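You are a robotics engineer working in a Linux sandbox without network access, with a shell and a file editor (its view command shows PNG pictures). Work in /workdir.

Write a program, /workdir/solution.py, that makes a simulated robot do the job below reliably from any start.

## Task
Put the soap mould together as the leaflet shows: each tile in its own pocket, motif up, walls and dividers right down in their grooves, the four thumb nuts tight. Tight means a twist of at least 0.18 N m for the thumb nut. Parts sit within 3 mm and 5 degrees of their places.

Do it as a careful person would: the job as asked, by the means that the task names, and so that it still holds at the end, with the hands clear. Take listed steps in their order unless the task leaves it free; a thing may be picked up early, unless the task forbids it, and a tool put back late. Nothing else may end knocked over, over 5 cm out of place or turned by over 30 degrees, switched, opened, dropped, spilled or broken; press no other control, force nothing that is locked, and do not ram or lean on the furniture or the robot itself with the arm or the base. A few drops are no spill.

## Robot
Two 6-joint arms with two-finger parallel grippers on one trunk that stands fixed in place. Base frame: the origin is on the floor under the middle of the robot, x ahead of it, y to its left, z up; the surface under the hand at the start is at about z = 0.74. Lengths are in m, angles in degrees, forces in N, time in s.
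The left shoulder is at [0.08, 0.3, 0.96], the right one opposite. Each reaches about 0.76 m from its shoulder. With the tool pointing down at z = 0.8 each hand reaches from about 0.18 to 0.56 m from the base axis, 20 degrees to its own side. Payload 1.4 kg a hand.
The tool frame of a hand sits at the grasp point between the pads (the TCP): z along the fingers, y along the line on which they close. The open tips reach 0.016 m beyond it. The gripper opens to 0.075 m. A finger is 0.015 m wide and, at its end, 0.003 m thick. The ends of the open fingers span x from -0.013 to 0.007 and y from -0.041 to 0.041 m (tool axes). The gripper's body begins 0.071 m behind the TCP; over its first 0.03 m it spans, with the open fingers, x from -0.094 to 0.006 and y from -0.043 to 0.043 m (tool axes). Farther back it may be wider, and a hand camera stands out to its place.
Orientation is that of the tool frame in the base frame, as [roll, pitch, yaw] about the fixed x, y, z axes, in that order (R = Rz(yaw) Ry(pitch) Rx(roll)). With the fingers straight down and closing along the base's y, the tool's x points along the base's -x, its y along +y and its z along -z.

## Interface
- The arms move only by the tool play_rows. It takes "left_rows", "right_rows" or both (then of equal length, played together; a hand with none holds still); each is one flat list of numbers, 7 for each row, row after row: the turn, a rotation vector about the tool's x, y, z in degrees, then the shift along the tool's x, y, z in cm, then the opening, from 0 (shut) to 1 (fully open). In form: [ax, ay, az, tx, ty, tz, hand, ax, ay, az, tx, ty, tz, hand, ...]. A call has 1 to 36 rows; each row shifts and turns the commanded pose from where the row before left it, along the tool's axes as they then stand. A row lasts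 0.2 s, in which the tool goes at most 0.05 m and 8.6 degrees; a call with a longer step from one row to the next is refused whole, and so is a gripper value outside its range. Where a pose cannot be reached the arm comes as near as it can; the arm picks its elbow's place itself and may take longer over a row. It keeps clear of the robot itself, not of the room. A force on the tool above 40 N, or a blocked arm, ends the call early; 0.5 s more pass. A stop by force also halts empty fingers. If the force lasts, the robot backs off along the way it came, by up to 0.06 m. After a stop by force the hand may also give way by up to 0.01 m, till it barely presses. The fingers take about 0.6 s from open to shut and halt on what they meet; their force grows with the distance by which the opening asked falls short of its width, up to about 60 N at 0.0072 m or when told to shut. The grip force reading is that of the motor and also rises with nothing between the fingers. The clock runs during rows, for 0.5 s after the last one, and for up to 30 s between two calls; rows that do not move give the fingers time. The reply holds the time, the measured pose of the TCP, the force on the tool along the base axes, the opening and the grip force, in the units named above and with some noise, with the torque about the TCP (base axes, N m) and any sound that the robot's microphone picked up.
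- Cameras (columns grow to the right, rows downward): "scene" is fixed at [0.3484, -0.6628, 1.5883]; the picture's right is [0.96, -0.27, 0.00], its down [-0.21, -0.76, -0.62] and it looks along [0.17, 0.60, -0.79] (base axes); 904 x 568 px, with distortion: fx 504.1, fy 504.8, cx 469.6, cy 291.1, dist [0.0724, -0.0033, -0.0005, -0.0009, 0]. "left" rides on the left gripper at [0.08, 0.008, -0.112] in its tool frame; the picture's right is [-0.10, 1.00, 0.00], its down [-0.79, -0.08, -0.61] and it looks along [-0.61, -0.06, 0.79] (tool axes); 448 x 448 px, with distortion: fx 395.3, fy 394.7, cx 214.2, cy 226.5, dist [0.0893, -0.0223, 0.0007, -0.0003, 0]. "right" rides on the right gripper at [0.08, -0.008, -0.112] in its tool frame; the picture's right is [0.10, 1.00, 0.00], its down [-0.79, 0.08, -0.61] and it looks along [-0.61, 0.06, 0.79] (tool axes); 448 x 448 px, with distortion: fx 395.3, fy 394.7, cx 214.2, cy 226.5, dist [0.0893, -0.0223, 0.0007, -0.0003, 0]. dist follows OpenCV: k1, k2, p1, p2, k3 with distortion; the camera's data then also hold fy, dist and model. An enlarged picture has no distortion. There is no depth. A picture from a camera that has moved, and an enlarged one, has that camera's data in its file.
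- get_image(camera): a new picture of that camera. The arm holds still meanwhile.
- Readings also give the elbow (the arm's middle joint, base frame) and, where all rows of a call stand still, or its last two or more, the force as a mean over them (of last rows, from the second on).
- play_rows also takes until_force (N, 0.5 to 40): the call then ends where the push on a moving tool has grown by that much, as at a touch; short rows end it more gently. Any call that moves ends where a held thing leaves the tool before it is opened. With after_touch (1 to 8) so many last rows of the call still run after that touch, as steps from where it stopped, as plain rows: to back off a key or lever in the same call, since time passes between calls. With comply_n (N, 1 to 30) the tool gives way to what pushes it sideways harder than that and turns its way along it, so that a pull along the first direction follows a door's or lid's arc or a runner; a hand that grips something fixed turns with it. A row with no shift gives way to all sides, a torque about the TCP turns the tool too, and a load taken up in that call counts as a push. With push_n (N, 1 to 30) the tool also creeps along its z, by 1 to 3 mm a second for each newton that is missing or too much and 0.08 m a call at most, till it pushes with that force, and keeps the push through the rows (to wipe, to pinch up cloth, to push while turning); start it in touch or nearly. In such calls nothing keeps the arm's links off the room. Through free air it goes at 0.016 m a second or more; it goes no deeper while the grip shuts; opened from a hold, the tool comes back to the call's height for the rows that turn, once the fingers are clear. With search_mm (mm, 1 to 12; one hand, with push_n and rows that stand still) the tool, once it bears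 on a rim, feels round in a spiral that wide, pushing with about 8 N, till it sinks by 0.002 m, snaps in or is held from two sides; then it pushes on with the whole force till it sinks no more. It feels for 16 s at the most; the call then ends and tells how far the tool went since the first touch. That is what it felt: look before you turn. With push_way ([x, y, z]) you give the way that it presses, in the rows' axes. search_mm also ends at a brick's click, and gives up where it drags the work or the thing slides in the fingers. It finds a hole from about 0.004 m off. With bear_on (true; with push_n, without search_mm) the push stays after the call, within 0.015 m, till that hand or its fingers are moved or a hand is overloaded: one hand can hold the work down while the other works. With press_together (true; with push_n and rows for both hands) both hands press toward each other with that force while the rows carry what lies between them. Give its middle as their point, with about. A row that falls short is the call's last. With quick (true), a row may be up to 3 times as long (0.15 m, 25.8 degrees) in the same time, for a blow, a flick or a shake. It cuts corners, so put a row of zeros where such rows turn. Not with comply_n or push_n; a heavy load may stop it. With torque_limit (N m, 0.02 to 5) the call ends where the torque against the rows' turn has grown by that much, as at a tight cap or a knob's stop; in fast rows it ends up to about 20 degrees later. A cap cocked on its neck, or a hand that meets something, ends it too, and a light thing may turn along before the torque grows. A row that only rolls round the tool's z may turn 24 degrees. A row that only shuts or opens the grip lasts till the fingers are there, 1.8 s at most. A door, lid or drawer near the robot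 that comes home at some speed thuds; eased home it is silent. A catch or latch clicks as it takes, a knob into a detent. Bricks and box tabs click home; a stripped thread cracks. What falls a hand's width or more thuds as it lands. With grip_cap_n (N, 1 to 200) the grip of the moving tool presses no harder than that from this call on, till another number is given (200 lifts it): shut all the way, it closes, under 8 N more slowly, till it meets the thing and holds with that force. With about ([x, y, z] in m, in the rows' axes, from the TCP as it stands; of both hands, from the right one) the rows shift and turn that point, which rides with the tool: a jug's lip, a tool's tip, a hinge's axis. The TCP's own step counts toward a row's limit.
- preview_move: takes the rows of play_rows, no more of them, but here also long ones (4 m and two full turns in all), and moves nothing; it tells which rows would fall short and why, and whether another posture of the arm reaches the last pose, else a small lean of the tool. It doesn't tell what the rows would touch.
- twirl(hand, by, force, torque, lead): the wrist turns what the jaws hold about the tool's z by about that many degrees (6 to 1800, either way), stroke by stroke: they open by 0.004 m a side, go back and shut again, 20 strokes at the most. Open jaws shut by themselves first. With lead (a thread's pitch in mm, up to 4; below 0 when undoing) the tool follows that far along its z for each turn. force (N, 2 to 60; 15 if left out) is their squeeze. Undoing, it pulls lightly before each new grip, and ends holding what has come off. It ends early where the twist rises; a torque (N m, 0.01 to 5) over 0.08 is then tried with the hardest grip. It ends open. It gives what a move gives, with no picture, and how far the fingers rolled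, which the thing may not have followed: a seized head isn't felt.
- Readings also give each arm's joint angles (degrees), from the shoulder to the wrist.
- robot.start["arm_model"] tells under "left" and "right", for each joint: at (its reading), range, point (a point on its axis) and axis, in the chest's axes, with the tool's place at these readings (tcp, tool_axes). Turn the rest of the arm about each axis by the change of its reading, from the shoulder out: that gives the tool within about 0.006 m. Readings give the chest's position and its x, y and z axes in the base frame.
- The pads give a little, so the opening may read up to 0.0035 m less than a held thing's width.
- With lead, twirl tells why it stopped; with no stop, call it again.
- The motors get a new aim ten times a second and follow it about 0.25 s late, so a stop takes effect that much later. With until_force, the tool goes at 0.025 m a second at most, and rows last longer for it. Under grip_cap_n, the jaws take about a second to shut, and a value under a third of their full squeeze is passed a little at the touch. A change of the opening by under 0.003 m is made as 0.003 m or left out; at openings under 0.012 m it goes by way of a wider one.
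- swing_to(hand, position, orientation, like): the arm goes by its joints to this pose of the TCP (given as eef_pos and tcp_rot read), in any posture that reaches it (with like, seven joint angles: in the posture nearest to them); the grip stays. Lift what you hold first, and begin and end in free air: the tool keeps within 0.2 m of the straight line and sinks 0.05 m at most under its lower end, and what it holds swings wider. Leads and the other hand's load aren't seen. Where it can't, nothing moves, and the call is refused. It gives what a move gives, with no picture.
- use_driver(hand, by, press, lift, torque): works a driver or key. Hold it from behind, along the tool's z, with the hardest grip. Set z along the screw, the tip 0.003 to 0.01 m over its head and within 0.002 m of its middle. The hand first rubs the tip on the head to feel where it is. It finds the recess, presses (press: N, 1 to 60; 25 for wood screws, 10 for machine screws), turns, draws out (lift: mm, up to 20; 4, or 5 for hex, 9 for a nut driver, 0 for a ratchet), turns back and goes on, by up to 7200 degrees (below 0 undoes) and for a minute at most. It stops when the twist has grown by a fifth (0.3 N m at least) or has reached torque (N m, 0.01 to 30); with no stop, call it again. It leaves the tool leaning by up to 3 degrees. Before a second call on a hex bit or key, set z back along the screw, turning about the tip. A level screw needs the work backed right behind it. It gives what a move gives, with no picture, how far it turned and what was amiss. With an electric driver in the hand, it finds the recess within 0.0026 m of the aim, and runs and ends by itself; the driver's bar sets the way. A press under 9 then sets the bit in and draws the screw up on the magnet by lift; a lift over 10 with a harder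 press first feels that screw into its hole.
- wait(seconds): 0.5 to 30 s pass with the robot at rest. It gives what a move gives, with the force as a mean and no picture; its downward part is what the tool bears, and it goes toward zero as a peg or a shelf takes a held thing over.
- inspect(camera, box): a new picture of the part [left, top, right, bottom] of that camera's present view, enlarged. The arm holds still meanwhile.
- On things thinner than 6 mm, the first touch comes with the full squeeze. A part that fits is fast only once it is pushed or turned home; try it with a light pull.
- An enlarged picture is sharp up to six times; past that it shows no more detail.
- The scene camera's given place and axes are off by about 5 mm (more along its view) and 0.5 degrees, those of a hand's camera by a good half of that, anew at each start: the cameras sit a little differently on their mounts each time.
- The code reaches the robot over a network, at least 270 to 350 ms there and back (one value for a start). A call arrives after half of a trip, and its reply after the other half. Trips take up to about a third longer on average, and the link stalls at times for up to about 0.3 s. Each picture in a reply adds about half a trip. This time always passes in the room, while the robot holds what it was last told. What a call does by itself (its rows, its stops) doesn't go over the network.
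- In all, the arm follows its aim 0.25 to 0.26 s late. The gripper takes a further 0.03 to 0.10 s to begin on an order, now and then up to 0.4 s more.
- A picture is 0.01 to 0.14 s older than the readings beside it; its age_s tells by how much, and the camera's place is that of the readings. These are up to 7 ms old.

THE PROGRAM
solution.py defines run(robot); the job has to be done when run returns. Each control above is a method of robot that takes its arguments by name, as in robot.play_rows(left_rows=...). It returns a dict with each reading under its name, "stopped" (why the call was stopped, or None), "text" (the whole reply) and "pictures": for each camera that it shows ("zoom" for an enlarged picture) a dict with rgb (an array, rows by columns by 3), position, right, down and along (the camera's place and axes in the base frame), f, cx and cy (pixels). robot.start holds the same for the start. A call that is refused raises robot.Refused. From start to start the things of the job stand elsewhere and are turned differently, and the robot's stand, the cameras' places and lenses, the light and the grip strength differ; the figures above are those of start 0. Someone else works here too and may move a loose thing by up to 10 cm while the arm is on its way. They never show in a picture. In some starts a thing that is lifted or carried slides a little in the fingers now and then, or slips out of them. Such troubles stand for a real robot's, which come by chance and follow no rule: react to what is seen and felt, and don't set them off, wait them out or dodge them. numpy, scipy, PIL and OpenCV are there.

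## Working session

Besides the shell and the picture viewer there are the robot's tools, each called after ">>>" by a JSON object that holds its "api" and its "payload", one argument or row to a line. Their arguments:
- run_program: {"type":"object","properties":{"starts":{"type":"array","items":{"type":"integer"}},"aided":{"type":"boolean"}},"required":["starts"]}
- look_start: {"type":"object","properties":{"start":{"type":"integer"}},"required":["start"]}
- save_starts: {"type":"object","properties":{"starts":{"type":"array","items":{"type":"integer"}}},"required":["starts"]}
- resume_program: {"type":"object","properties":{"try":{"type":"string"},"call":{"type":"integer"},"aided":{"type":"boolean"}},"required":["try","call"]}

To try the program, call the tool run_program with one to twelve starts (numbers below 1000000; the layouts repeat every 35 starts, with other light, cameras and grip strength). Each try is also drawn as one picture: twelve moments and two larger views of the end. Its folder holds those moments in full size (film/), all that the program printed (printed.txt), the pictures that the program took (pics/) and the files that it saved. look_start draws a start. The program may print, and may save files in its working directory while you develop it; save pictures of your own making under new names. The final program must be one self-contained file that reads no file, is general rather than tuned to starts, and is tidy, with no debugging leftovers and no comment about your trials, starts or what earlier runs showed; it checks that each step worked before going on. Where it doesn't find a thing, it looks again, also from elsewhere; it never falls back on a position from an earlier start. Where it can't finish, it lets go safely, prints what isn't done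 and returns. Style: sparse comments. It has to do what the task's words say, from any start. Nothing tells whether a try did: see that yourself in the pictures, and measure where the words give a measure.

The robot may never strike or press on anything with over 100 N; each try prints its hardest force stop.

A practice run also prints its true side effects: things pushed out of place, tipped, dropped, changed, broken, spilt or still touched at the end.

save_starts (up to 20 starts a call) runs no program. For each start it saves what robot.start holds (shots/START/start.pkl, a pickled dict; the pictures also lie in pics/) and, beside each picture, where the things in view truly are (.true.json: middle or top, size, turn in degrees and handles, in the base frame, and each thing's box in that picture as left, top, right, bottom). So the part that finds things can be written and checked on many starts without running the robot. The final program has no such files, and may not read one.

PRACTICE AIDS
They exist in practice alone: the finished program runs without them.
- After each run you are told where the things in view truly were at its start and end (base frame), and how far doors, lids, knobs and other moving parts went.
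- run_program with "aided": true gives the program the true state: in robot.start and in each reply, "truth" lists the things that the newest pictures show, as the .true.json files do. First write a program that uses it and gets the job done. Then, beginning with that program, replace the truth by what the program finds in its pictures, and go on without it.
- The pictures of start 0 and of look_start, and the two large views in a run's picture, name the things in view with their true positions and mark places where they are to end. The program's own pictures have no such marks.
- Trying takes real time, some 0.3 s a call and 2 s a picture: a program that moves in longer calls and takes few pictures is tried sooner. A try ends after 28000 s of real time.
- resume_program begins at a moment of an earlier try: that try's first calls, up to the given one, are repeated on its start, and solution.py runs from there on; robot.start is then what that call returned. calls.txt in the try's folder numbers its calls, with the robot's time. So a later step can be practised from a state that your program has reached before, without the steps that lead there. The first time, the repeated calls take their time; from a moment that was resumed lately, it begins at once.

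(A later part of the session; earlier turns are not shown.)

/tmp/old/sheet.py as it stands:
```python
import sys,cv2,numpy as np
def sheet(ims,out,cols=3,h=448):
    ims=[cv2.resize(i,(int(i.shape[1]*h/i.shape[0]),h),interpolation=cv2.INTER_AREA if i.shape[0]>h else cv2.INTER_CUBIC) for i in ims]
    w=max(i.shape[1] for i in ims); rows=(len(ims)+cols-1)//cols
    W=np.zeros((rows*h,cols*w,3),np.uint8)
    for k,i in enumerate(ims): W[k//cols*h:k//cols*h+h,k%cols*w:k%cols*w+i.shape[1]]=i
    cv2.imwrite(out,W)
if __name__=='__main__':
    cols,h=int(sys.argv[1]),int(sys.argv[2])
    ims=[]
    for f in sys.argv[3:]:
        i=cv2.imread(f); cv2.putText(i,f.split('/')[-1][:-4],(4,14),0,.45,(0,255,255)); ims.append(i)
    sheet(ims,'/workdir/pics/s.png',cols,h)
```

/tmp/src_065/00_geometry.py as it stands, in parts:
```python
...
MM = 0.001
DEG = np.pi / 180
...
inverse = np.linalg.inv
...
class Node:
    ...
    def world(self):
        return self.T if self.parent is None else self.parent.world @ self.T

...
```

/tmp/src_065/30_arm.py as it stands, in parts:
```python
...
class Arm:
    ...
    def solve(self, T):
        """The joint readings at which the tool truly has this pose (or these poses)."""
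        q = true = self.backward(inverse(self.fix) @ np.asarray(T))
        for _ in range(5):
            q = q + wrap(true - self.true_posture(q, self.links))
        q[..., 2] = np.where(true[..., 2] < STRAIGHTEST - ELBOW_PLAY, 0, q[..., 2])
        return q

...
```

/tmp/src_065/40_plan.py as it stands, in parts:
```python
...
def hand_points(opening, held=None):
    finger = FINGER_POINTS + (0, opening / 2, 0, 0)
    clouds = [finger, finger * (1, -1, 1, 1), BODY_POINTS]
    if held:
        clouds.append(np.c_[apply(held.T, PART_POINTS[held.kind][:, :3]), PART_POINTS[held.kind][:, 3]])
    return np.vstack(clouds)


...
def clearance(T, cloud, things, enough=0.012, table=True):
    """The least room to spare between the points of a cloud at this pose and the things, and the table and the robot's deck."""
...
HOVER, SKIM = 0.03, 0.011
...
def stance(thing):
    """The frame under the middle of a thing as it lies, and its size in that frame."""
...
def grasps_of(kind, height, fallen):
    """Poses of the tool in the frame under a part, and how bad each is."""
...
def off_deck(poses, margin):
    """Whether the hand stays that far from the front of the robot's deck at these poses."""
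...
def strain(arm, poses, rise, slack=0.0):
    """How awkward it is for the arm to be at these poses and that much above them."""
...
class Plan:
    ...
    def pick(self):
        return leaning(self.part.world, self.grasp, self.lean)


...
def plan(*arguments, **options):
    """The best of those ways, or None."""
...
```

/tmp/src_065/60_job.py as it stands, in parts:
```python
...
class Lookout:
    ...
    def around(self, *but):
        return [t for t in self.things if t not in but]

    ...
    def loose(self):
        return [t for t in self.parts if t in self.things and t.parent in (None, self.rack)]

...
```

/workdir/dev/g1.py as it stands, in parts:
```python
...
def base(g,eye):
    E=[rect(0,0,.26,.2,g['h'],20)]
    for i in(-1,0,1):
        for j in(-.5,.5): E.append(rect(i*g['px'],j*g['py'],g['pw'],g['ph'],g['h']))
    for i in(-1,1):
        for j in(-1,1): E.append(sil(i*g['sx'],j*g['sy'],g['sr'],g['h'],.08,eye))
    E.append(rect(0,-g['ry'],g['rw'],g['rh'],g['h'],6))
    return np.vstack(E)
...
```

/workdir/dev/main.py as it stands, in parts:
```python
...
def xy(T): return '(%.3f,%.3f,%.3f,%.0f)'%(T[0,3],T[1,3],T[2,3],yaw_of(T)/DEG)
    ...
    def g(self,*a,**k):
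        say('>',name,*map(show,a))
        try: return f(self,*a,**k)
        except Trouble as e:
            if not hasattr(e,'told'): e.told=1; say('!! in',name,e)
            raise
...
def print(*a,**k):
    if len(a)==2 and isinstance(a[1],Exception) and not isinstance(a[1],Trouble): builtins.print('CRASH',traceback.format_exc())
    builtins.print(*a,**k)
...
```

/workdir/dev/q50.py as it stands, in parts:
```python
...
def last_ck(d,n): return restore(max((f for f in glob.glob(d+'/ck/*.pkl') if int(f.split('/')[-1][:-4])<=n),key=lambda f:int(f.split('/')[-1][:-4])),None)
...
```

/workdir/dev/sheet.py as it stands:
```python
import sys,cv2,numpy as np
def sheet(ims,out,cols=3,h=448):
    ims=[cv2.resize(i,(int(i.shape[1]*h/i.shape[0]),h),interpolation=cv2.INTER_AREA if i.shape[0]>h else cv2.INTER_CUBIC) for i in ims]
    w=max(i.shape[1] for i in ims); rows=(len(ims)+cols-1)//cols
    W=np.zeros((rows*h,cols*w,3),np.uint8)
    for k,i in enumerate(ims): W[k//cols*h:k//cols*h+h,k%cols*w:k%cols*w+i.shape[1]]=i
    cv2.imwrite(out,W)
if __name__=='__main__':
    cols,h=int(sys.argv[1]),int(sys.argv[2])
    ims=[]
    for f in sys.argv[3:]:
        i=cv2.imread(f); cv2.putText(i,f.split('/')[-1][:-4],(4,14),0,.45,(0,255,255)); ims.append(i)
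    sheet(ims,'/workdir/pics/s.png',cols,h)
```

```bash
cd /workdir && grep -E '^\[[0-9]+ [0-9]+s\] (>|!!|STOPPED|  found)' runs/065_start252/printed.txt | awk -F'[][ ]' '$2>=560' | grep -v "torque grew" | cut -c1-170 | uniq | head -70; python dev/sheet.py 3 448 $(ls runs/065_start252/film/* | tail -1) $(ls runs/065_start252/pics/*.png | sort -t/ -k4 -n | tail -5)
```

```text
[578 1023s] > return_rack
[578 1023s] > pick right nut(0.278,-0.134,0.740,-0) cost 4.1 lean 0 tilt 35 at -1 open 30
[590 1035s] > place right slot nut (-0.104,0.084,0.086,-120)
[591 1041s] STOPPED play_rows stopped in row 6 (right hand): the held thing left the tool; the commanded pose is now the measured one
[591 1041s] !! in place the nut slipped out of the fingers
[591 1041s] > recover
[591 1041s] > lose nut(0.267,-0.204,0.753,-3)
[592 1041s] > search
[599 1059s]   found nut(0.280,-0.165,0.746,-87) LOST []
[599 1059s] > return_rack
[599 1059s] > scrutinise nut(0.280,-0.165,0.746,-87)
[608 1075s] > pick right nut(0.253,-0.021,0.740,0) cost 0.0 lean 0 tilt 5 at -0 open 42
[619 1090s] > place right slot nut (-0.104,0.084,0.086,-140)
[633 1130s] > tighten slot nut
[684 1389s] > return_rack
[684 1389s] > pick right nut(0.289,-0.077,0.740,-0) cost 1.2 lean 0 tilt 15 at -2 open 42
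[690 1396s] > place right slot nut (-0.104,-0.084,0.086,-80)
[704 1430s] > tighten slot nut
[768 1667s] > return_rack
[768 1667s] > pick right nut(0.222,-0.108,0.740,0) cost 1.1 lean 0 tilt 15 at 2 open 42
[777 1675s] > place right slot nut (0.104,0.084,0.086,160)
[794 1715s] > tighten slot nut
[851 1959s] > return_rack
[851 1959s] > bring nut(0.279,-0.166,0.745,-85) slot nut
[851 1959s] > draw_near nut(0.279,-0.166,0.745,-85)
[851 1959s] > stand_up nut(0.279,-0.166,0.745,-85)
[851 1960s] > recover
[852 1960s] > search
[860 1974s]   found LOST []
[860 1974s] > arrange
[860 1974s] > return_rack
[860 1974s] > bring nut(0.279,-0.166,0.745,-85) slot nut
[860 1974s] > draw_near nut(0.279,-0.166,0.745,-85)
[860 1974s] > stand_up nut(0.279,-0.166,0.745,-85)
[860 1974s] > recover
[860 1974s] > arrange
[860 1974s] > return_rack
[860 1974s] > bring nut(0.279,-0.166,0.745,-85) slot nut
[860 1974s] > draw_near nut(0.279,-0.166,0.745,-85)
[860 1974s] > stand_up nut(0.279,-0.166,0.745,-85)
[860 1975s] > recover
[860 1975s] > arrange
[860 1975s] > return_rack
[860 1975s] > bring nut(0.279,-0.166,0.745,-85) slot nut
[860 1975s] > draw_near nut(0.279,-0.166,0.745,-85)
[860 1975s] > stand_up nut(0.279,-0.166,0.745,-85)
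[860 1975s] > recover
[860 1975s] > arrange
[860 1975s] > return_rack
[860 1975s] > bring nut(0.279,-0.166,0.745,-85) slot nut
[860 1975s] > draw_near nut(0.279,-0.166,0.745,-85)
[860 1975s] > stand_up nut(0.279,-0.166,0.745,-85)
[860 1976s] > recover
[860 1976s] > arrange
[860 1976s] > return_rack
[860 1976s] > bring nut(0.279,-0.166,0.745,-85) slot nut
[860 1976s] > draw_near nut(0.279,-0.166,0.745,-85)
[860 1976s] > stand_up nut(0.279,-0.166,0.745,-85)
[860 1976s] > recover
[860 1976s] > arrange
[860 1976s] > return_rack
[860 1976s] > bring nut(0.279,-0.166,0.745,-85) slot nut
[860 1976s] > draw_near nut(0.279,-0.166,0.745,-85)
[860 1976s] > stand_up nut(0.279,-0.166,0.745,-85)
[860 1977s] > recover
[860 1977s] > arrange
[860 1977s] > return_rack
[860 1977s] > bring nut(0.279,-0.166,0.745,-85) slot nut
[860 1977s] > draw_near nut(0.279,-0.166,0.745,-85)
[860 1977s] > stand_up nut(0.279,-0.166,0.745,-85)
```

View /workdir/pics/s.png

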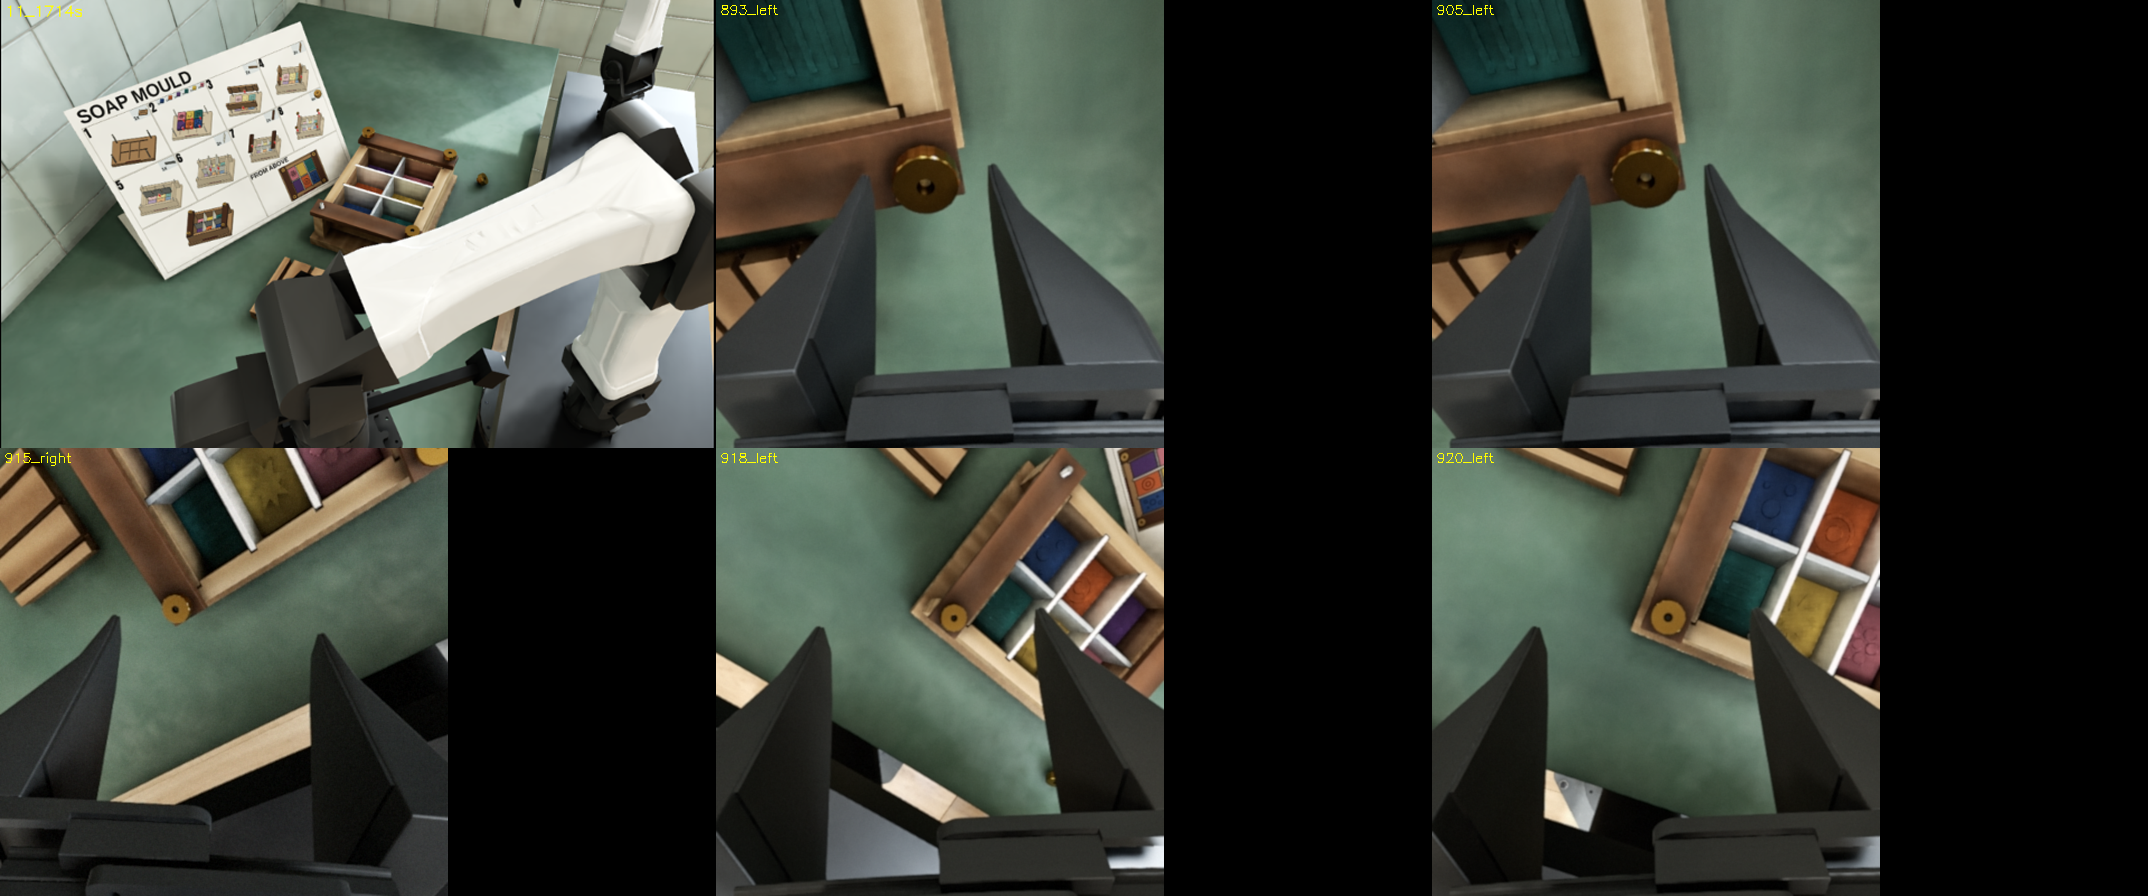

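```bash
cd /workdir; sed -n 216,330p src/40_plan.py
```

```text
def stance(thing):
    """The frame under the middle of a thing as it lies, and its size in that frame."""
    W, size = thing.world, thing.shape.size
    if thing.kind == 'nut':
        heights = W[2, 3] + W[2, 2] * NUT_RIMS[:, 1] + np.outer((-1, 1), NUT_RIMS[:, 0]) * np.hypot(*W[2, :2])
        return flat(*apply(W, NUT_HEAD)[:2], heights.min(), yaw_of(W)), np.r_[size[:2], np.ptp(heights)]
    up = 1 if abs(W[2, 1]) > abs(W[2, 2]) * (2.1 if 'divider' in thing.kind else 1) else 2
    z = W[:3, up] * np.sign(W[2, up])
    return pose(np.c_[W[:3, 0], np.cross(z, W[:3, 0]), z], apply(W, UP * size[2] / 2) - z * size[up] / 2), size[[0, 3 - up, up]]


def upright(thing):
    return thing.world[2, 2] > (0.43 if 'divider' in thing.kind else 0.71)


def propped(thing):
    """Whether a plate stands on its edge and leans on something."""
    return thing.parent is None and not grounded(thing) and stance(thing)[1][2] > 0.03


@functools.lru_cache(maxsize=None)
def grasps_of(kind, height, fallen):
    """Poses of the tool in the frame under a part, and how bad each is."""
    ends = np.arange(SHAPES[kind].size[0] / 2 / MM - 5, GRIPS[kind][1][-1] + 5, -12)[:3 * (fallen and kind != 'nut')]
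    places = sorted({side * place for place in (*GRIPS[kind][1], *ends) for side in (1, -1)})
    yaws, tilts = (0, 180), range(-25, 46, 5)
    if kind == 'nut':
        yaws, tilts = (range(0, 360, 30), range(-40, 46, 5)) if fallen else (range(0, 360, 20), range(-15, 36, 10))
    options = list(itertools.product(yaws, tilts, places))
    depth, scale = 0.006 * (kind == 'nut'), 8 if kind == 'tile' else 25
    poses = [tip_pose(yaw * DEG, tilt * DEG, (place * MM, 0, height * MM), depth) for yaw, tilt, place in options]
    return np.array(poses), np.array([((tilt - 5) / 20) ** 2 + (place / scale) ** 2 for _, tilt, place in options])


def off_deck(poses, margin):
    """Whether the hand stays that far from the front of the robot's deck at these poses."""
    front, top = apply(DECK.world, DECK.shape.boxes[0, :, 1])[::2]
    good = np.ones(poses.shape[:-2], bool)
    near = poses[..., 0, 3] < front + 0.24
    x, z = np.moveaxis(poses[near][:, ::2, :3].astype(np.float32) @ OUTER_POINTS[:, :3].T + poses[near][:, ::2, 3:], 1, 0)
    good[near] = (np.maximum(x - front, z - top) - OUTER_POINTS[:, 3]).min(1, initial=1) > margin
    return good


def strain(arm, poses, rise, slack=0.0):
    """How awkward it is for the arm to be at these poses and that much above them."""
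    q = arm.solve(np.array([poses, raised(poses, rise)]))
    ease = arm.ease(q).min(0)
    good = (ease > -slack) & off_deck(poses, -0.1 * slack) & off_deck(arm.forward(q[0]), -0.004 - 0.1 * slack)
    stretch = np.maximum(STRAIGHTEST + 14 * DEG - q[..., 2].min(0), 0) / (4.5 * DEG)
    return np.where(good, (np.maximum(20 * DEG - ease, 0) / (10 * DEG)) ** 2 + stretch ** 2 + ((q[0, ..., 4] - np.pi / 2) / 0.9) ** 2, np.inf)


def whim(part, count=None):
    """Random costs that vary the ways to handle a part after several attempts."""
    return RNG.random(count) * np.clip(part.handled - 2, 0, 4)


def leaning(W, grasps, lean):
    """Grasps turned about a part's length, round a point near the fingertips."""
    turned = pose(turn((lean, 0, 0))) @ grasps
    turned[..., 3] += (grasps - turned) @ (0, 0, 0.007, 1)
    return W @ turned


class Plan:
    def __init__(self, arm, part, attitude, grasp, lean, width, opening, goal, least, cost):
        self.arm, self.part, self.attitude, self.grasp, self.lean = arm, part, attitude, grasp, lean
        self.width, self.opening, self.goal, self.least, self.cost = width, opening, goal, least, cost

    def pick(self):
        return leaning(self.part.world, self.grasp, self.lean)


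def plans(arm, part, things, goals=None, entry=0.0, at=None, offered=False):
    """Ways to take a part, where it lies or as it is offered upright, and to put it at one of the goals; the likeliest first."""
    lying = Thing(part.kind, np.eye(4) if offered else part.world if at is None else at)
    F, (_, width, height) = stance(lying)
    tips, _, most = GRIPS[part.kind]
    if not upright(lying):
        tips, most = np.interp(height / MM, *(((15, 20), (1.2, 5)) if part.kind == 'nut' else ((5, 18, 50), (1, 6, 33)))), 0
    leans, easy_lean, widening = np.arange(-most, most + 1, 4) * DEG if not offered else np.zeros(1), 7 * DEG, 0.02
    righting = not offered and at is None and propped(part)
    if righting:
        tips, leans, easy_lean, widening = 26, np.linspace(0, np.arctan2(-F[2, 1], F[2, 2]), 6), 25 * DEG, 0.028
    grasps, cost = grasps_of(part.kind, round(tips, 1), not upright(lying) or lying.world[2, 2] < 0.98)
    grasps = inverse(lying.world) @ F @ grasps
    widths = np.where((abs(grasps[:, 2, 1]) > 0.5) & (part.kind == 'nut'), part.shape.size[2], width)
    cost = np.where(abs(grasps[:, 2, 1] * grasps[:, :2, 1].T).max(0) > 0.15, np.inf, cost + whim(part, len(cost)))
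    others = [t for t in things if t is not part]
    poses = np.array([leaning(lying.world, grasps, lean) for lean in leans])
    total = (cost + (leans[:, None] / easy_lean) ** 2 + (0 if offered else strain(arm, poses, HOVER)))[None]
    if goals is not None and total.min() < np.inf:
        ends = np.array(goals)[:, None] @ grasps
        fair, further = (abs(ends[..., 2, 1]) < 0.15) & (ends[..., 2, 2] < -0.66), np.full(ends.shape[:2], np.inf)
        further[fair] = strain(arm, ends[fair], entry + 0.008)
        total = total + further[:, None]

    @functools.lru_cache(maxsize=None)
    def take(l, g):
        options = []
        for spare in np.array([0.018, 0.011, 0.006]) if not offered else ():
            opening = min(widths[g] + spare + widening * abs(leans[l]), WIDEST)
            cloud = hand_points(opening)
            if clearance(poses[l, g], hand_points(opening + 0.02), [lying], table=False) < 0.001:
                break
            if clearance(poses[l, g], cloud, []) > 0:
                end = about(F[:3, 3], F[:3, 0] * leans[l]) @ lying.world @ grasps[g]
                stages = [poses[l, g]] + (line(poses[l, g], end, 0.007) if righting else [])
                options.append((min(*(clearance(T, cloud, others, table=False) for T in stages), spare / 2 - 0.0005), opening))
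                if options[-1][0] > 0.005:
                    break
        return (1, min(widths[g] + 0.022, WIDEST)) if offered else max(options, default=(-1, 0))
```

```bash
cd /workdir && sed -n '/^def free_places/,/^def base_target/p' src/40_plan.py | head -120; sed -n 1,62p src/40_plan.py | grep -v '^$' | head -56
```

```text
def free_places(part, things, outline, cost_of):
    """Poses on the table for a part as it lies, with room round them; the cheapest first."""
    F, size = stance(part)
    spots, yaws = RNG.uniform((0.25, -0.58), (0.58, 0.58), (3000, 2)) @ (1, 1j), RNG.uniform(-np.pi, np.pi, 3000)
    cost = cost_of(spots, yaws) + abs(spots - planar(F)[0]) / 0.15 + (np.maximum(0.34 - spots.real, 0) / 0.03) ** 2
    cost += 0.4 * wrap(yaws - yaw_of(F)) ** 2
    cost += (np.maximum(overhang(outline, size, spots, yaws) - 0.005, 0) / 0.004) ** 2
    others = [t for t in things if t is not part]
    wanted = np.array([0.06 if t.kind == 'base' else 0.04 if stance(t)[1][2] > 0.03 else 0.025 for t in others])[:, None]
    room = gaps(size, spots, yaws, others)
    cost += np.where(room.min(0) > 0.012, ((np.maximum(1 - room / wanted, 0) / 0.2) ** 2).max(0), np.inf)
    return [flat(spots[i].real, spots[i].imag, TABLE, yaws[i]) @ inverse(F) @ part.world for i in np.argsort(cost)[:40] if cost[i] < 50]


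def touching(arm, points, count):
    """Poses in which the shut fingertips' lowest corner is at one of the points."""
    spots = RNG.choice(points, count)
    azimuth, tilt, roll = RNG.uniform((-0.7, 0, -2), (0.7, 0.95, 2), (count, 3)).T
    azimuth += np.arctan2(*(spots - arm.foot).T[1::-1])
    poses = np.array([downward(a, t) @ flat(0, 0, 0, r) for a, t, r in zip(azimuth, tilt, roll)])
    tips = poses[:, :3, :3] @ TIPS.T
    poses[:, :3, 3] = spots - tips[np.arange(count), :, tips[:, 2].argmin(1)]
    return poses, tilt


def contacts(arm, thing, riders):
    """Points for the fingertips behind a divider or an end, with the way to pull from there, or on top, with none."""
    F, size = stance(thing)
    if riders:
        back = F[:3, 1] * np.sign(F[:3, 1] @ (F[:3, 3] - arm.foot))
        first = min((t.world[:3, 3] - F[:3, 3]) @ back for t in riders)
        if first < 0.02:
            yield np.array([F[:3, 3] + back * (first + d) + UP * 0.041 + F[:3, 0] * s
                            for d in (0.016, 0.02, 0.024) for s in (-0.006, 0, 0.006)]), complex(*-back[:2])
    for end in () if grounded(thing) else (1, -1):
        points = apply(F, grid((0.008, 0.016), (-0.008, 0.008), (0, 0), step=0.004) * end + size / 2 * (end, 0, 1))
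        yield np.maximum(np.vstack([points - UP * depth for depth in (0.008, 0.011)]), (0, -1, TABLE + 0.002)), complex(*-end * F[:2, 0])
    inner = size[:2] / 2 - np.minimum(size[:2] / 2, (0.022, 0.01))
    patch = grid(*np.outer(np.minimum(inner, 0.008), (-1, 1)), (size[2],) * 2, step=0.004)
    for x, y in itertools.product(*(np.arange(-n, n + 1) * 0.037 for n in inner // 0.037)):
        yield apply(F, patch + (x, y, 0)), 0


def trailing(lever, radius, pulls):
    """How far a thing's middle moves, and how far it turns, when it is dragged by a point at this lever."""
    angle = np.angle(lever * np.conj(pulls))
    turns = 2 * np.arctan(np.tan(angle / 2) * np.exp(-abs(lever * pulls) / (radius ** 2 + abs(lever) ** 2))) - angle
    return pulls + lever * (1 - np.exp(1j * turns)), turns


def slide_plan(arm, thing, riders, points, hook, things, outline, cost_of):
    """A lower cost; the touch with shut fingers at one of the points and the move that give it; what is in the way."""
    poses, tilt = touching(arm, points, 4000)
    start, effort, cloud = strain(arm, poses, 0.02), (tilt / 0.35) ** 2, hand_points(0)
    good = np.argsort(start + effort)[:min(np.isfinite(start).sum(), 700)]
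    if not len(good):
        return None
    poses, start, effort = poses[good], start[good], effort[good]
    F, size = stance(thing)
    here, yaw = planar(F)
    others = [t for t in things if t is not thing and t not in riders]
    headings = np.angle(hook) + RNG.uniform(-1, 1, 1500) * (np.pi if not hook else 0.3 * bool(riders))
    pulls = np.r_[0, RNG.uniform(0.02, 0.24, 1500) * np.exp(1j * headings)]
    lever = (complex(*points.mean(0)[:2]) - here) * (not hook)
    course = [trailing(lever, np.hypot(*size[:2]) / 2, s * pulls) for s in np.linspace(0, 1, 9)]
    moves, turns = course[-1]
    room = np.min([[gaps(stance(t)[1], planar(stance(t)[0])[0] + m, yaw + a, others) for m, a in course] for t in [thing] + riders], 0)
    blocking = room.min(0) < np.minimum(0.012, room[0] - 0.002)
    crowding = np.where(blocking, 0, np.maximum(0.03 - room[-1], 0) / 0.01).max(0) ** 2
    cost = cost_of(moves, turns) + abs(pulls) / 0.15 + 3 * abs(turns) + crowding + trouble_of_moving(others) @ blocking
    cost += 0 if grounded(thing) else 9 * np.exp(-abs(moves) / 0.04)
    beyond = overhang(outline, size, here + moves, yaw + turns)
    cost[beyond > max(beyond[0], 0) + 0.02] = np.inf
    free = functools.lru_cache(None)(lambda i: clearance(raised(poses[i], 0.003), cloud, things) > (0.003 if hook else 0.001))
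    better = [k for k in np.argsort(cost) if cost[k] < 0.8 * cost[0] - 0.5]
    for k in [better[int(rank) - 1] for rank in np.unique(np.geomspace(1, len(better), 24).round())] if better else ():
        staying = [t for t, b in zip(others, blocking[:, k]) if not b]
        pull = np.array([pulls[k].real, pulls[k].imag, 0])
        if not grounded(thing) and in_sight(F[:3, 3] + 99 * (pull + UP * 0.4 * abs(pulls[k])), inner_points(thing), staying).mean() < 0.9:
            continue
        ways = np.array([shift(*s * pull) @ poses for s in (0.25, 0.5, 0.75, 1)])
        total = np.maximum(strain(arm, ways[1::2], 0.02).max(0), start) + effort
        for i in itertools.islice(filter(free, np.argsort(total)[:np.isfinite(total).sum()]), 12):
            if all(clearance(T, cloud, [DECK, *staying], table=False) > 0.004 for T in ways[:, i]):
                move = shift(moves[k].real, moves[k].imag) @ about(F[:3, 3], UP * turns[k])
                return cost[k] + total[i] / 4 + abs(lever) / 0.05, inverse(thing.world) @ poses[i], move, [t for t in others if t not in staying]
    return None
# ---------------------------------------------------------------- planning
def grid(*ranges, step):
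    axes = [np.linspace(a, b, int(np.ceil((b - a) / step)) + 1) for a, b in ranges]
    return np.array(list(itertools.product(*axes)))
def hull_points(box, step, margin):
    points = grid(*box, step=step)
    points = points[(abs(points[:, :, None] - np.array(box)) < 1e-9).any((1, 2))]
    return np.c_[points, np.full(len(points), margin)]
def gripper_points():
    """Points on a finger and on the rest of the hand, each with the room that it needs."""
    finger = []
    for z in np.r_[15.5:0:-3, -2:-61:-5.5] * MM:
        back, front, thick = (np.interp(-z, -FINGER[:, 0], FINGER[:, i]) for i in (1, 2, 3))
        room = np.interp(z, (-0.04, 0, 0.012), (0.003, 0.001, 0.0005))
        finger += [(x, y, z, room) for x, y in grid((back, front), (0, thick), step=0.0065) if y in (0, thick) or x in (back, front)]
    body = [hull_points([(-0.095, 0.006), (-0.048, 0.048), (-0.1, -0.06)], 0.014, 0.008),
            hull_points([(0.073, 0.097), (-0.02, 0.02), (-0.133, -0.109)], 0.013, 0.008),
            [(x, 0, -0.132, 0.012) for x in (0.0, 0.02, 0.04, 0.06)],
            [(-0.044, 0, z, 0.045) for z in (-0.12, -0.15, -0.18, -0.21)]]
    return np.array(finger), np.vstack(body)
FINGER_POINTS, BODY_POINTS = gripper_points()
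OUTER_POINTS = BODY_POINTS[(abs(BODY_POINTS[:, 1]) > 0.047) | (BODY_POINTS[:, 0] > 0.09) | (BODY_POINTS[:, 3] > 0.01)].astype(np.float32)
PART_POINTS = {kind: hull_points(s.hull[0], 0.007 if kind != 'base' else 0.02, 0) for kind, s in SHAPES.items() if s.size.any()}
LIMB_POINTS = {kind: np.vstack([hull_points(box, 0.035, 0)[:, :3] for box in SHAPES[kind].boxes])
               for kind in ('upper arm', 'forearm', 'wrist', 'hand', 'finger')}
def hand_points(opening, held=None):
    finger = FINGER_POINTS + (0, opening / 2, 0, 0)
    clouds = [finger, finger * (1, -1, 1, 1), BODY_POINTS]
    if held:
        clouds.append(np.c_[apply(held.T, PART_POINTS[held.kind][:, :3]), PART_POINTS[held.kind][:, 3]])
    return np.vstack(clouds)
def box_distance(points, boxes):
    d = np.maximum(boxes[:, :, 0] - points[:, None], points[:, None] - boxes[:, :, 1])
    return (np.linalg.norm(np.maximum(d, 0), axis=2) + np.minimum(d.max(2), 0)).min(1)
def clearance(T, cloud, things, enough=0.012, table=True):
    """The least room to spare between the points of a cloud at this pose and the things, and the table and the robot's deck."""
    points, need = apply(T, cloud[:, :3]), cloud[:, 3]
    least = min(enough, (points[:, 2] - need).min() - TABLE) if table else enough
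    low, high = (points - need[:, None]).min(0), (points + need[:, None]).max(0)
    for thing in [DECK] * table + things:
        W, hull = thing.world, thing.shape.hull
        middle, half = apply(W, hull[0].mean(1)), abs(W[:3, :3]) @ np.ptp(hull[0], axis=1) / 2
        if np.maximum(low - middle - half, middle - half - high).max() < least:
            local = (points - W[:3, 3]) @ W[:3, :3]
            near = box_distance(local, hull) - need < least
            if near.any():
                least = min(least, (box_distance(local[near], thing.shape.boxes) - need[near]).min())
    return least
```

```bash
cd /workdir && sed -n 331,362p src/40_plan.py; cd dev; cat > q63.py <<'EOF'
from q50 import *
d='/workdir/runs/065_start252'
job=last_ck(d,860); nut=job.loose()[0]
print(xy(nut.world),'axis',nut.world[:3,2],'incl',np.arccos(nut.world[2,2])/DEG,stance(nut)[1],xy(job.base.world),nut.handled)
for arm in job.rig.arms:
    w=plan(arm,nut,job.things); w2=plan(arm,nut,[nut])
    print(arm.name,w and (w.cost,w.grasp[:3,1],w.pick()[:3,2]),w2 and w2.cost)
F,size=stance(nut); arm=job.rig.right
tips=np.interp(size[2]/MM,(15,20),(1.2,5)); G,c=grasps_of('nut',round(tips,1),True); g=inverse(nut.world)@F@G
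ok=abs(g[:,2,1]*g[:,:2,1].T).max(0)<=.15; P=nut.world@g; s=strain(arm,P,HOVER)
for (yaw,tilt),T,ss,o in zip(itertools.product(range(0,360,30),range(-40,46,5)),P,s,ok):
    if o and tilt%10==0: print(yaw,tilt,'%.1f'%ss,(arm.solve(T)/DEG).round(0),off_deck(T[None],0)[0],'%.3f'%clearance(T,hand_points(.035),job.around(nut),table=False))
EOF
python q63.py
```

```text
    @functools.lru_cache(maxsize=None)
    def give(k, g):
        cloud = hand_points(widths[g] + 0.003)
        return 1 if goals is None else clearance(ends[k, g], cloud, others, table=False) * (clearance(ends[k, g], cloud, []) > -0.0005)

    for k, l, g in zip(*np.unravel_index(np.argsort(total, None)[:np.isfinite(total).sum()], total.shape)):
        room, opening = take(l, g)
        if room > 0.0003 and give(k, g) > 0:
            crowding = (max(0.005 - room, 0) / 0.002) ** 2 + (max(0.003 - give(k, g), 0) / 0.0015) ** 2
            yield Plan(arm, part, lying.world[:3, :3], grasps[g], leans[l], widths[g], opening, goals and goals[k],
                       total[k, l, g], total[k, l, g] + crowding)
        if take.cache_info().misses + give.cache_info().misses > 1200:
            return


def plan(*arguments, **options):
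    """The best of those ways, or None."""
    best = None
    for way in plans(*arguments, **options):
        if best and way.least > best.cost - 0.3:
            break
        best = way if not best or way.cost < best.cost else best
    return best


def handover(giver, taker, part, things, goals, entry):
    """A way for one hand to take a part as it lies, one for the other hand to take it over, and the part's pose meanwhile."""
    gives = list(itertools.islice(plans(giver, part, things), 40))
    takes = list(itertools.islice(plans(taker, part, things, goals, entry, offered=True), 60)) if gives else []
    meetings = np.array([pose(turn(unit(RNG.normal(size=3)) * np.pi * RNG.random() ** 0.4), p) @ shift(z=-part.shape.size[2] / 2)
                         for p in RNG.uniform((0.38, -0.14, TABLE + 0.11), (0.55, 0.14, TABLE + 0.27), (3000, 3))])

(0.279,-0.166,0.745,-85) axis [-0.75 -0.09  0.65] incl 49.13480935093922 [0.02 0.02 0.02] (0.431,-0.028,0.740,86) 1
left (np.float64(2.78351839185003), array([1.  , 0.04, 0.03]), array([-0.26, -0.02, -0.97])) 2.78351839185003
right None 0.2546195652420353
90 -40 2.5 [21. 63. 83. 78. 78. 10.] True -0.034
90 -30 0.2 [22. 53. 95. 66. 80. 12.] True -0.019
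90 -20 0.0 [ 23.  44. 106.  53.  82.  14.] True -0.013
90 -10 0.0 [ 25.  35. 117.  41.  85.  17.] True -0.012
90 0 inf [ 27.  27. 128.  29.  88.  19.] False -0.008
90 10 inf [ 29.  20. 138.  17.  92.  21.] False -0.008
90 20 inf [ 32.  14. 147.   4.  97.  23.] False -0.002
90 30 inf [ 36.  11. 157. -11. 104.  25.] False 0.012
90 40 inf [ 41.  12. 165. -28. 111.  26.] False 0.012
270 -40 inf [  58.   39.  173.  -55.  120. -137.] False 0.012
270 -30 inf [  51.   23.  170.  -30.  110. -140.] False 0.012
270 -20 inf [  45.   14.  164.  -10.  102. -144.] False 0.012
270 -10 inf [  40.   13.  156.    7.   94. -148.] False 0.012
270 0 inf [  36.   15.  147.   21.   89. -152.] False 0.012
270 10 inf [  32.   20.  138.   35.   84. -156.] True 0.012
270 20 inf [  29.   27.  127.   48.   81. -160.] True 0.003
270 30 inf [  26.   35.  117.   61.   78. -164.] True -0.011
270 40 inf [  25.   43.  106.   73.   76. -168.] True -0.012
```

```bash
cd /workdir && cat dev/mock.py | cut -c1-220; sed -n '/^def planar/,/^def free_places/p' src/40_plan.py | grep -v '^$'; sed -n '/^def base_target/,/^def base_drag/p' src/40_plan.py
```

```text
from core import *
import os
from layouts import things as tt
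class R:
    class Refused(Exception): pass
    def __init__(s,n): s.start=pickle.load(open(f'/workdir/shots/{n}/start.pkl','rb'))
def xy(T): return '(%.2f,%.2f,%.0f)'%(T[0,3],T[1,3],yaw_of(T)/DEG)
class Mock(Job):
    def setup(s,n):
        T=truth_things(tt(n)); s.log=[]
        for t in [s.base,s.rack]+s.parts:
            u=[u for u in T if u.name==t.name]
            if u and t.kind!='nut':
                T.remove(u[0]); t.T=u[0].T; s.things.append(t)
                if 'divider' in t.kind: t.attach(s.rack)
        rng=np.random.default_rng(n); x0=min(footprint(t).real.min() for t in s.things)
        for t in s.lost():
            for k in range(999):
                c=complex(rng.uniform(max(x0,.23),x0+.1+k*3e-4),rng.uniform(-.1-k*1e-3,.15) if t.kind=='nut' else rng.uniform(-.5,-.1))
                if gaps(t.shape.size,np.array([c]),0,s.things).min()>.018: break
            t.T=flat(c.real,c.imag,TABLE,0); s.things.append(t)
        s.outline,s.rack_home=border(s.things),s.rack.T
    def pick(s,w):
        w.part.handled+=1; w.arm.tool.T=w.pick(); w.part.attach(w.arm.tool); w.part.T=inverse(w.grasp); w.arm.held,w.arm.width,w.arm.tries,w.arm.way=w.part,w.width-.001,0,w; s.c=w.cost
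    def put_down(s,arm,goal,blindly=False):
        p=arm.held; arm.held=None; p.parent=None; p.T=goal; s.log.append(f'PUT {p.name}{xy(goal)}:{s.c:.0f}')
    def place(s,arm,slot,where):
        p=arm.held; arm.held=None; p.parent=s.base; p.T=where.copy(); slot.part=p; s.log.append(f'{p.name[0]}{arm.name[0].upper()}{s.c:.0f}')
    def hand_over(s,g,t,W): s.pick(t); s.log.append('HANDOVER '+t.part.name)
    def tighten(s,slot):
        arm,tilt,a,b,_=strokes(s.rig.arms,slot.part); slot.tight=True; s.log[-1]+='/%.0f'%((a-b)/DEG)
    def slide(s,arm,thing,touch,move,hook):
        s.log.append(f'SLIDE {thing.name}{int(bool(hook))}{(((move@thing.T)-thing.T)[:2,3]*100).round().astype(int).tolist()}r{yaw_of(move)/DEG:.0f}t%.0f'%(np.arccos(-touch[2,2])/DEG)); thing.T=move@thing.T
    def drag_base(s,target):
        studs=[np.r_[sl.poses[0][:2,3],.062] for sl in s.steps[-1]]
        for share in (1,.6,.3):
            goal=between(s.base.world,target,share)
            if base_drag(s.rig.arms,s.base,goal,studs,0.026,s.around(s.base,*s.riders(s.base))): break
        else: raise Trouble('no drag '+xy(s.base.T)+xy(target))
        s.log.append(f'BASE{xy(s.base.T)}>{xy(goal)}'+('' if share==1 else str(share))); s.base.T=goal
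    def search(s): pass
if __name__=='__main__':
  for n in list(map(int,sys.argv[1:])) or range(35):
    n%=35
    j=Mock(R(n)); j.setup(n); t0=time.time(); ok='OK'
    bad=0
    for i in range(120):
        try:
            if not j.advance(): break
        except Trouble as e:
            bad+=1; j.log.append('!'+str(e)[:40])
            if bad>5: ok='FAIL'; pickle.dump([(t.kind,t.name,t.world) for t in j.things],open(f'/tmp/fail{n}.pkl','wb')); break
    else: ok='LOOP'
    print(n,ok,'%.0fs'%(time.time()-t0),' '.join(j.log)[-int(os.environ.get('W',420)):],'rack %.0f'%(gap(j.rack.T,j.rack_home)[0]*1e3),flush=True)
def planar(T):
    return complex(T[0, 3], T[1, 3]), yaw_of(T)
def footprint(thing):
    F, size = stance(thing)
    return apply(F, grid((-size[0] / 2, size[0] / 2), (-size[1] / 2, size[1] / 2), (0, 0), step=0.012))[:, :2] @ (1, 1j)
def gaps(size, spots, yaws, things):
    """The gaps between each thing and a rectangle at each of these places."""
    rows = np.zeros((len(things), len(spots)))
    for row, thing in zip(rows, things):
        local = (footprint(thing) - spots[:, None]) * np.exp(-1j * (yaws + 0 * spots.real))[:, None]
        row[:] = np.hypot(np.maximum(abs(local.real) - size[0] / 2, 0), np.maximum(abs(local.imag) - size[1] / 2, 0)).min(1)
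    return rows
def border(things):
    """The outline, anticlockwise, of the part of the table that the things lie on, with a margin to the left and right."""
    points = np.concatenate([footprint(t) + side for t in things for side in (0.05j, -0.05j)])
    return cv2.convexHull(np.c_[points.real, points.imag].astype(np.float32))[:, 0] @ (1, 1j)
def overhang(outline, size, spots, yaws):
    ends = spots[:, None] + np.exp(1j * (yaws + 0 * spots.real))[:, None] * (np.array(rectangle(*size[:2])) @ (1, 1j))
    sides = np.roll(outline, -1) - outline
    return -((ends[..., None] - outline) * np.conj(sides) / abs(sides)).imag.min((1, 2))
def awkwardness(arms, kind, spots, yaws, limit=0.48):
    """How hard it is to reach a part at these places: the tool can lean out along the part, but not across it."""
    out = np.array([spots - complex(*arm.foot[:2]) for arm in arms])
    gain = 0.035 if kind == 'nut' else 0.14 * abs(np.cos(np.angle(out) - yaws)) ** 1.3
    return (np.maximum((abs(out) - gain).min(0) - limit, 0) / 0.012) ** 2 + (np.maximum(0.3 - spots.real, 0) / 0.015) ** 2
def trouble_of_moving(things):
    return np.array([1e4 if t.parent else {'nut': 2, 'tile': 3, 'bar': 8, 'end wall': 15, 'long wall': 15}.get(t.kind, 1e4) for t in things])
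def base_target(base, needs, things, outline):
    """A place for the base at which the arms reach all the open slots, and the things that are in the way there."""
    here, yaw = planar(base.world)
    spots = np.r_[here, RNG.uniform((0.38, -0.09), (0.56, 0.09), (2500, 2)) @ (1, 1j)]
    yaws = yaw + np.r_[0, RNG.uniform(-1, 1, 2500)]
    cost = 4 * (spots != here) + abs(spots - here) / 0.1 + abs(yaws - yaw) / 0.5
    cost += (np.maximum(overhang(outline, base.shape.size, spots, yaws) - 0.012, 0) / 0.003) ** 2
    cost += (np.maximum(0.42 - spots.real, 0) / 0.015) ** 2
    for slot, detours in needs:
        offset, angle = planar(slot.poses[0])
        hard = {arm: awkwardness([arm], slot.kind, spots + offset * np.exp(1j * yaws), yaws + angle) for arm in detours}
        cost += np.min([hard[arm] + 5 * np.maximum(hard[arm] - 7, 0) + detours[arm] for arm in detours], 0)
    best = np.r_[0, np.argsort(cost)[:1000]]
    spots, yaws, cost = spots[best], yaws[best], cost[best]
    room = np.array([gaps(base.shape.size - 0.012, here + s * (spots - here), yaw + s * (yaws - yaw), things) for s in np.linspace(0, 1, 9)])
    blocking = (room.min(0) < np.minimum(0.016, room[0] - 0.003)) | (room[-1] < np.minimum(0.02, room[0] - 0.003))
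    i = (cost + trouble_of_moving(things) @ blocking).argmin()
    return flat(spots[i].real, spots[i].imag, TABLE, yaws[i]), [t for t, b in zip(things, blocking[:, i]) if b]
def base_drag(arms, base, target, studs, opening, things):
    """For each hand a stud to pinch and the tool's pose there, such that together they can take the base to the target."""
    path = np.array([between(base.world, target, s) for s in np.linspace(0, 1, 5)])
    attitudes = list(itertools.product(np.arange(-60, 61, 15) * DEG, np.arange(0, 46, 7.5) * DEG))
    options = {arm: [] for arm in arms}
    for arm, stud in itertools.product(arms, studs):
        poses = np.array([[tip_pose(yaw, tilt, apply(B, stud), 0.007) for yaw, tilt in attitudes] for B in path])
        cost = strain(arm, poses, HOVER).max(0) + [(tilt / 0.4) ** 2 + (yaw + 0.15 * arm.side) ** 2 for yaw, tilt in attitudes]
        for i in np.argsort(cost)[:20]:
            if cost[i] < np.inf and all(clearance(T, hand_points(opening), things + [Thing('base', B)]) > 0.002 for T, B in zip(poses[:, i], path)):
                stages = [*poses[::-2, i], *raised(poses[::4, i], 0.04)]
                options[arm].append((cost[i], stud, poses[0, i], [arm.limbs(arm.solve(T))[1:] + hand_things(T, opening) for T in stages]))
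    lopsided = lambda one, other: np.hypot(*(one + other)[:2]) / 0.1
    for pair in sorted(itertools.product(*options.values()), key=lambda pair: pair[0][0] + pair[1][0] + lopsided(pair[0][1], pair[1][1])):
        (_, one, _, left), (_, other, _, right) = pair
        if one is not other and all(apart(a, b) > 0.018 and apart(b, a) > 0.018 for a, b in zip(left, right)):
            return {arm: option[1:3] for arm, option in zip(arms, pair)}
    return None
def free_places(part, things, outline, cost_of):
def base_target(base, needs, things, outline):
    """A place for the base at which the arms reach all the open slots, and the things that are in the way there."""
    here, yaw = planar(base.world)
    spots = np.r_[here, RNG.uniform((0.38, -0.09), (0.56, 0.09), (2500, 2)) @ (1, 1j)]
    yaws = yaw + np.r_[0, RNG.uniform(-1, 1, 2500)]
    cost = 4 * (spots != here) + abs(spots - here) / 0.1 + abs(yaws - yaw) / 0.5
    cost += (np.maximum(overhang(outline, base.shape.size, spots, yaws) - 0.012, 0) / 0.003) ** 2
    cost += (np.maximum(0.42 - spots.real, 0) / 0.015) ** 2
    for slot, detours in needs:
        offset, angle = planar(slot.poses[0])
        hard = {arm: awkwardness([arm], slot.kind, spots + offset * np.exp(1j * yaws), yaws + angle) for arm in detours}
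        cost += np.min([hard[arm] + 5 * np.maximum(hard[arm] - 7, 0) + detours[arm] for arm in detours], 0)
    best = np.r_[0, np.argsort(cost)[:1000]]
    spots, yaws, cost = spots[best], yaws[best], cost[best]
    room = np.array([gaps(base.shape.size - 0.012, here + s * (spots - here), yaw + s * (yaws - yaw), things) for s in np.linspace(0, 1, 9)])
    blocking = (room.min(0) < np.minimum(0.016, room[0] - 0.003)) | (room[-1] < np.minimum(0.02, room[0] - 0.003))
    i = (cost + trouble_of_moving(things) @ blocking).argmin()
    return flat(spots[i].real, spots[i].imag, TABLE, yaws[i]), [t for t, b in zip(things, blocking[:, i]) if b]


def base_drag(arms, base, target, studs, opening, things):
```

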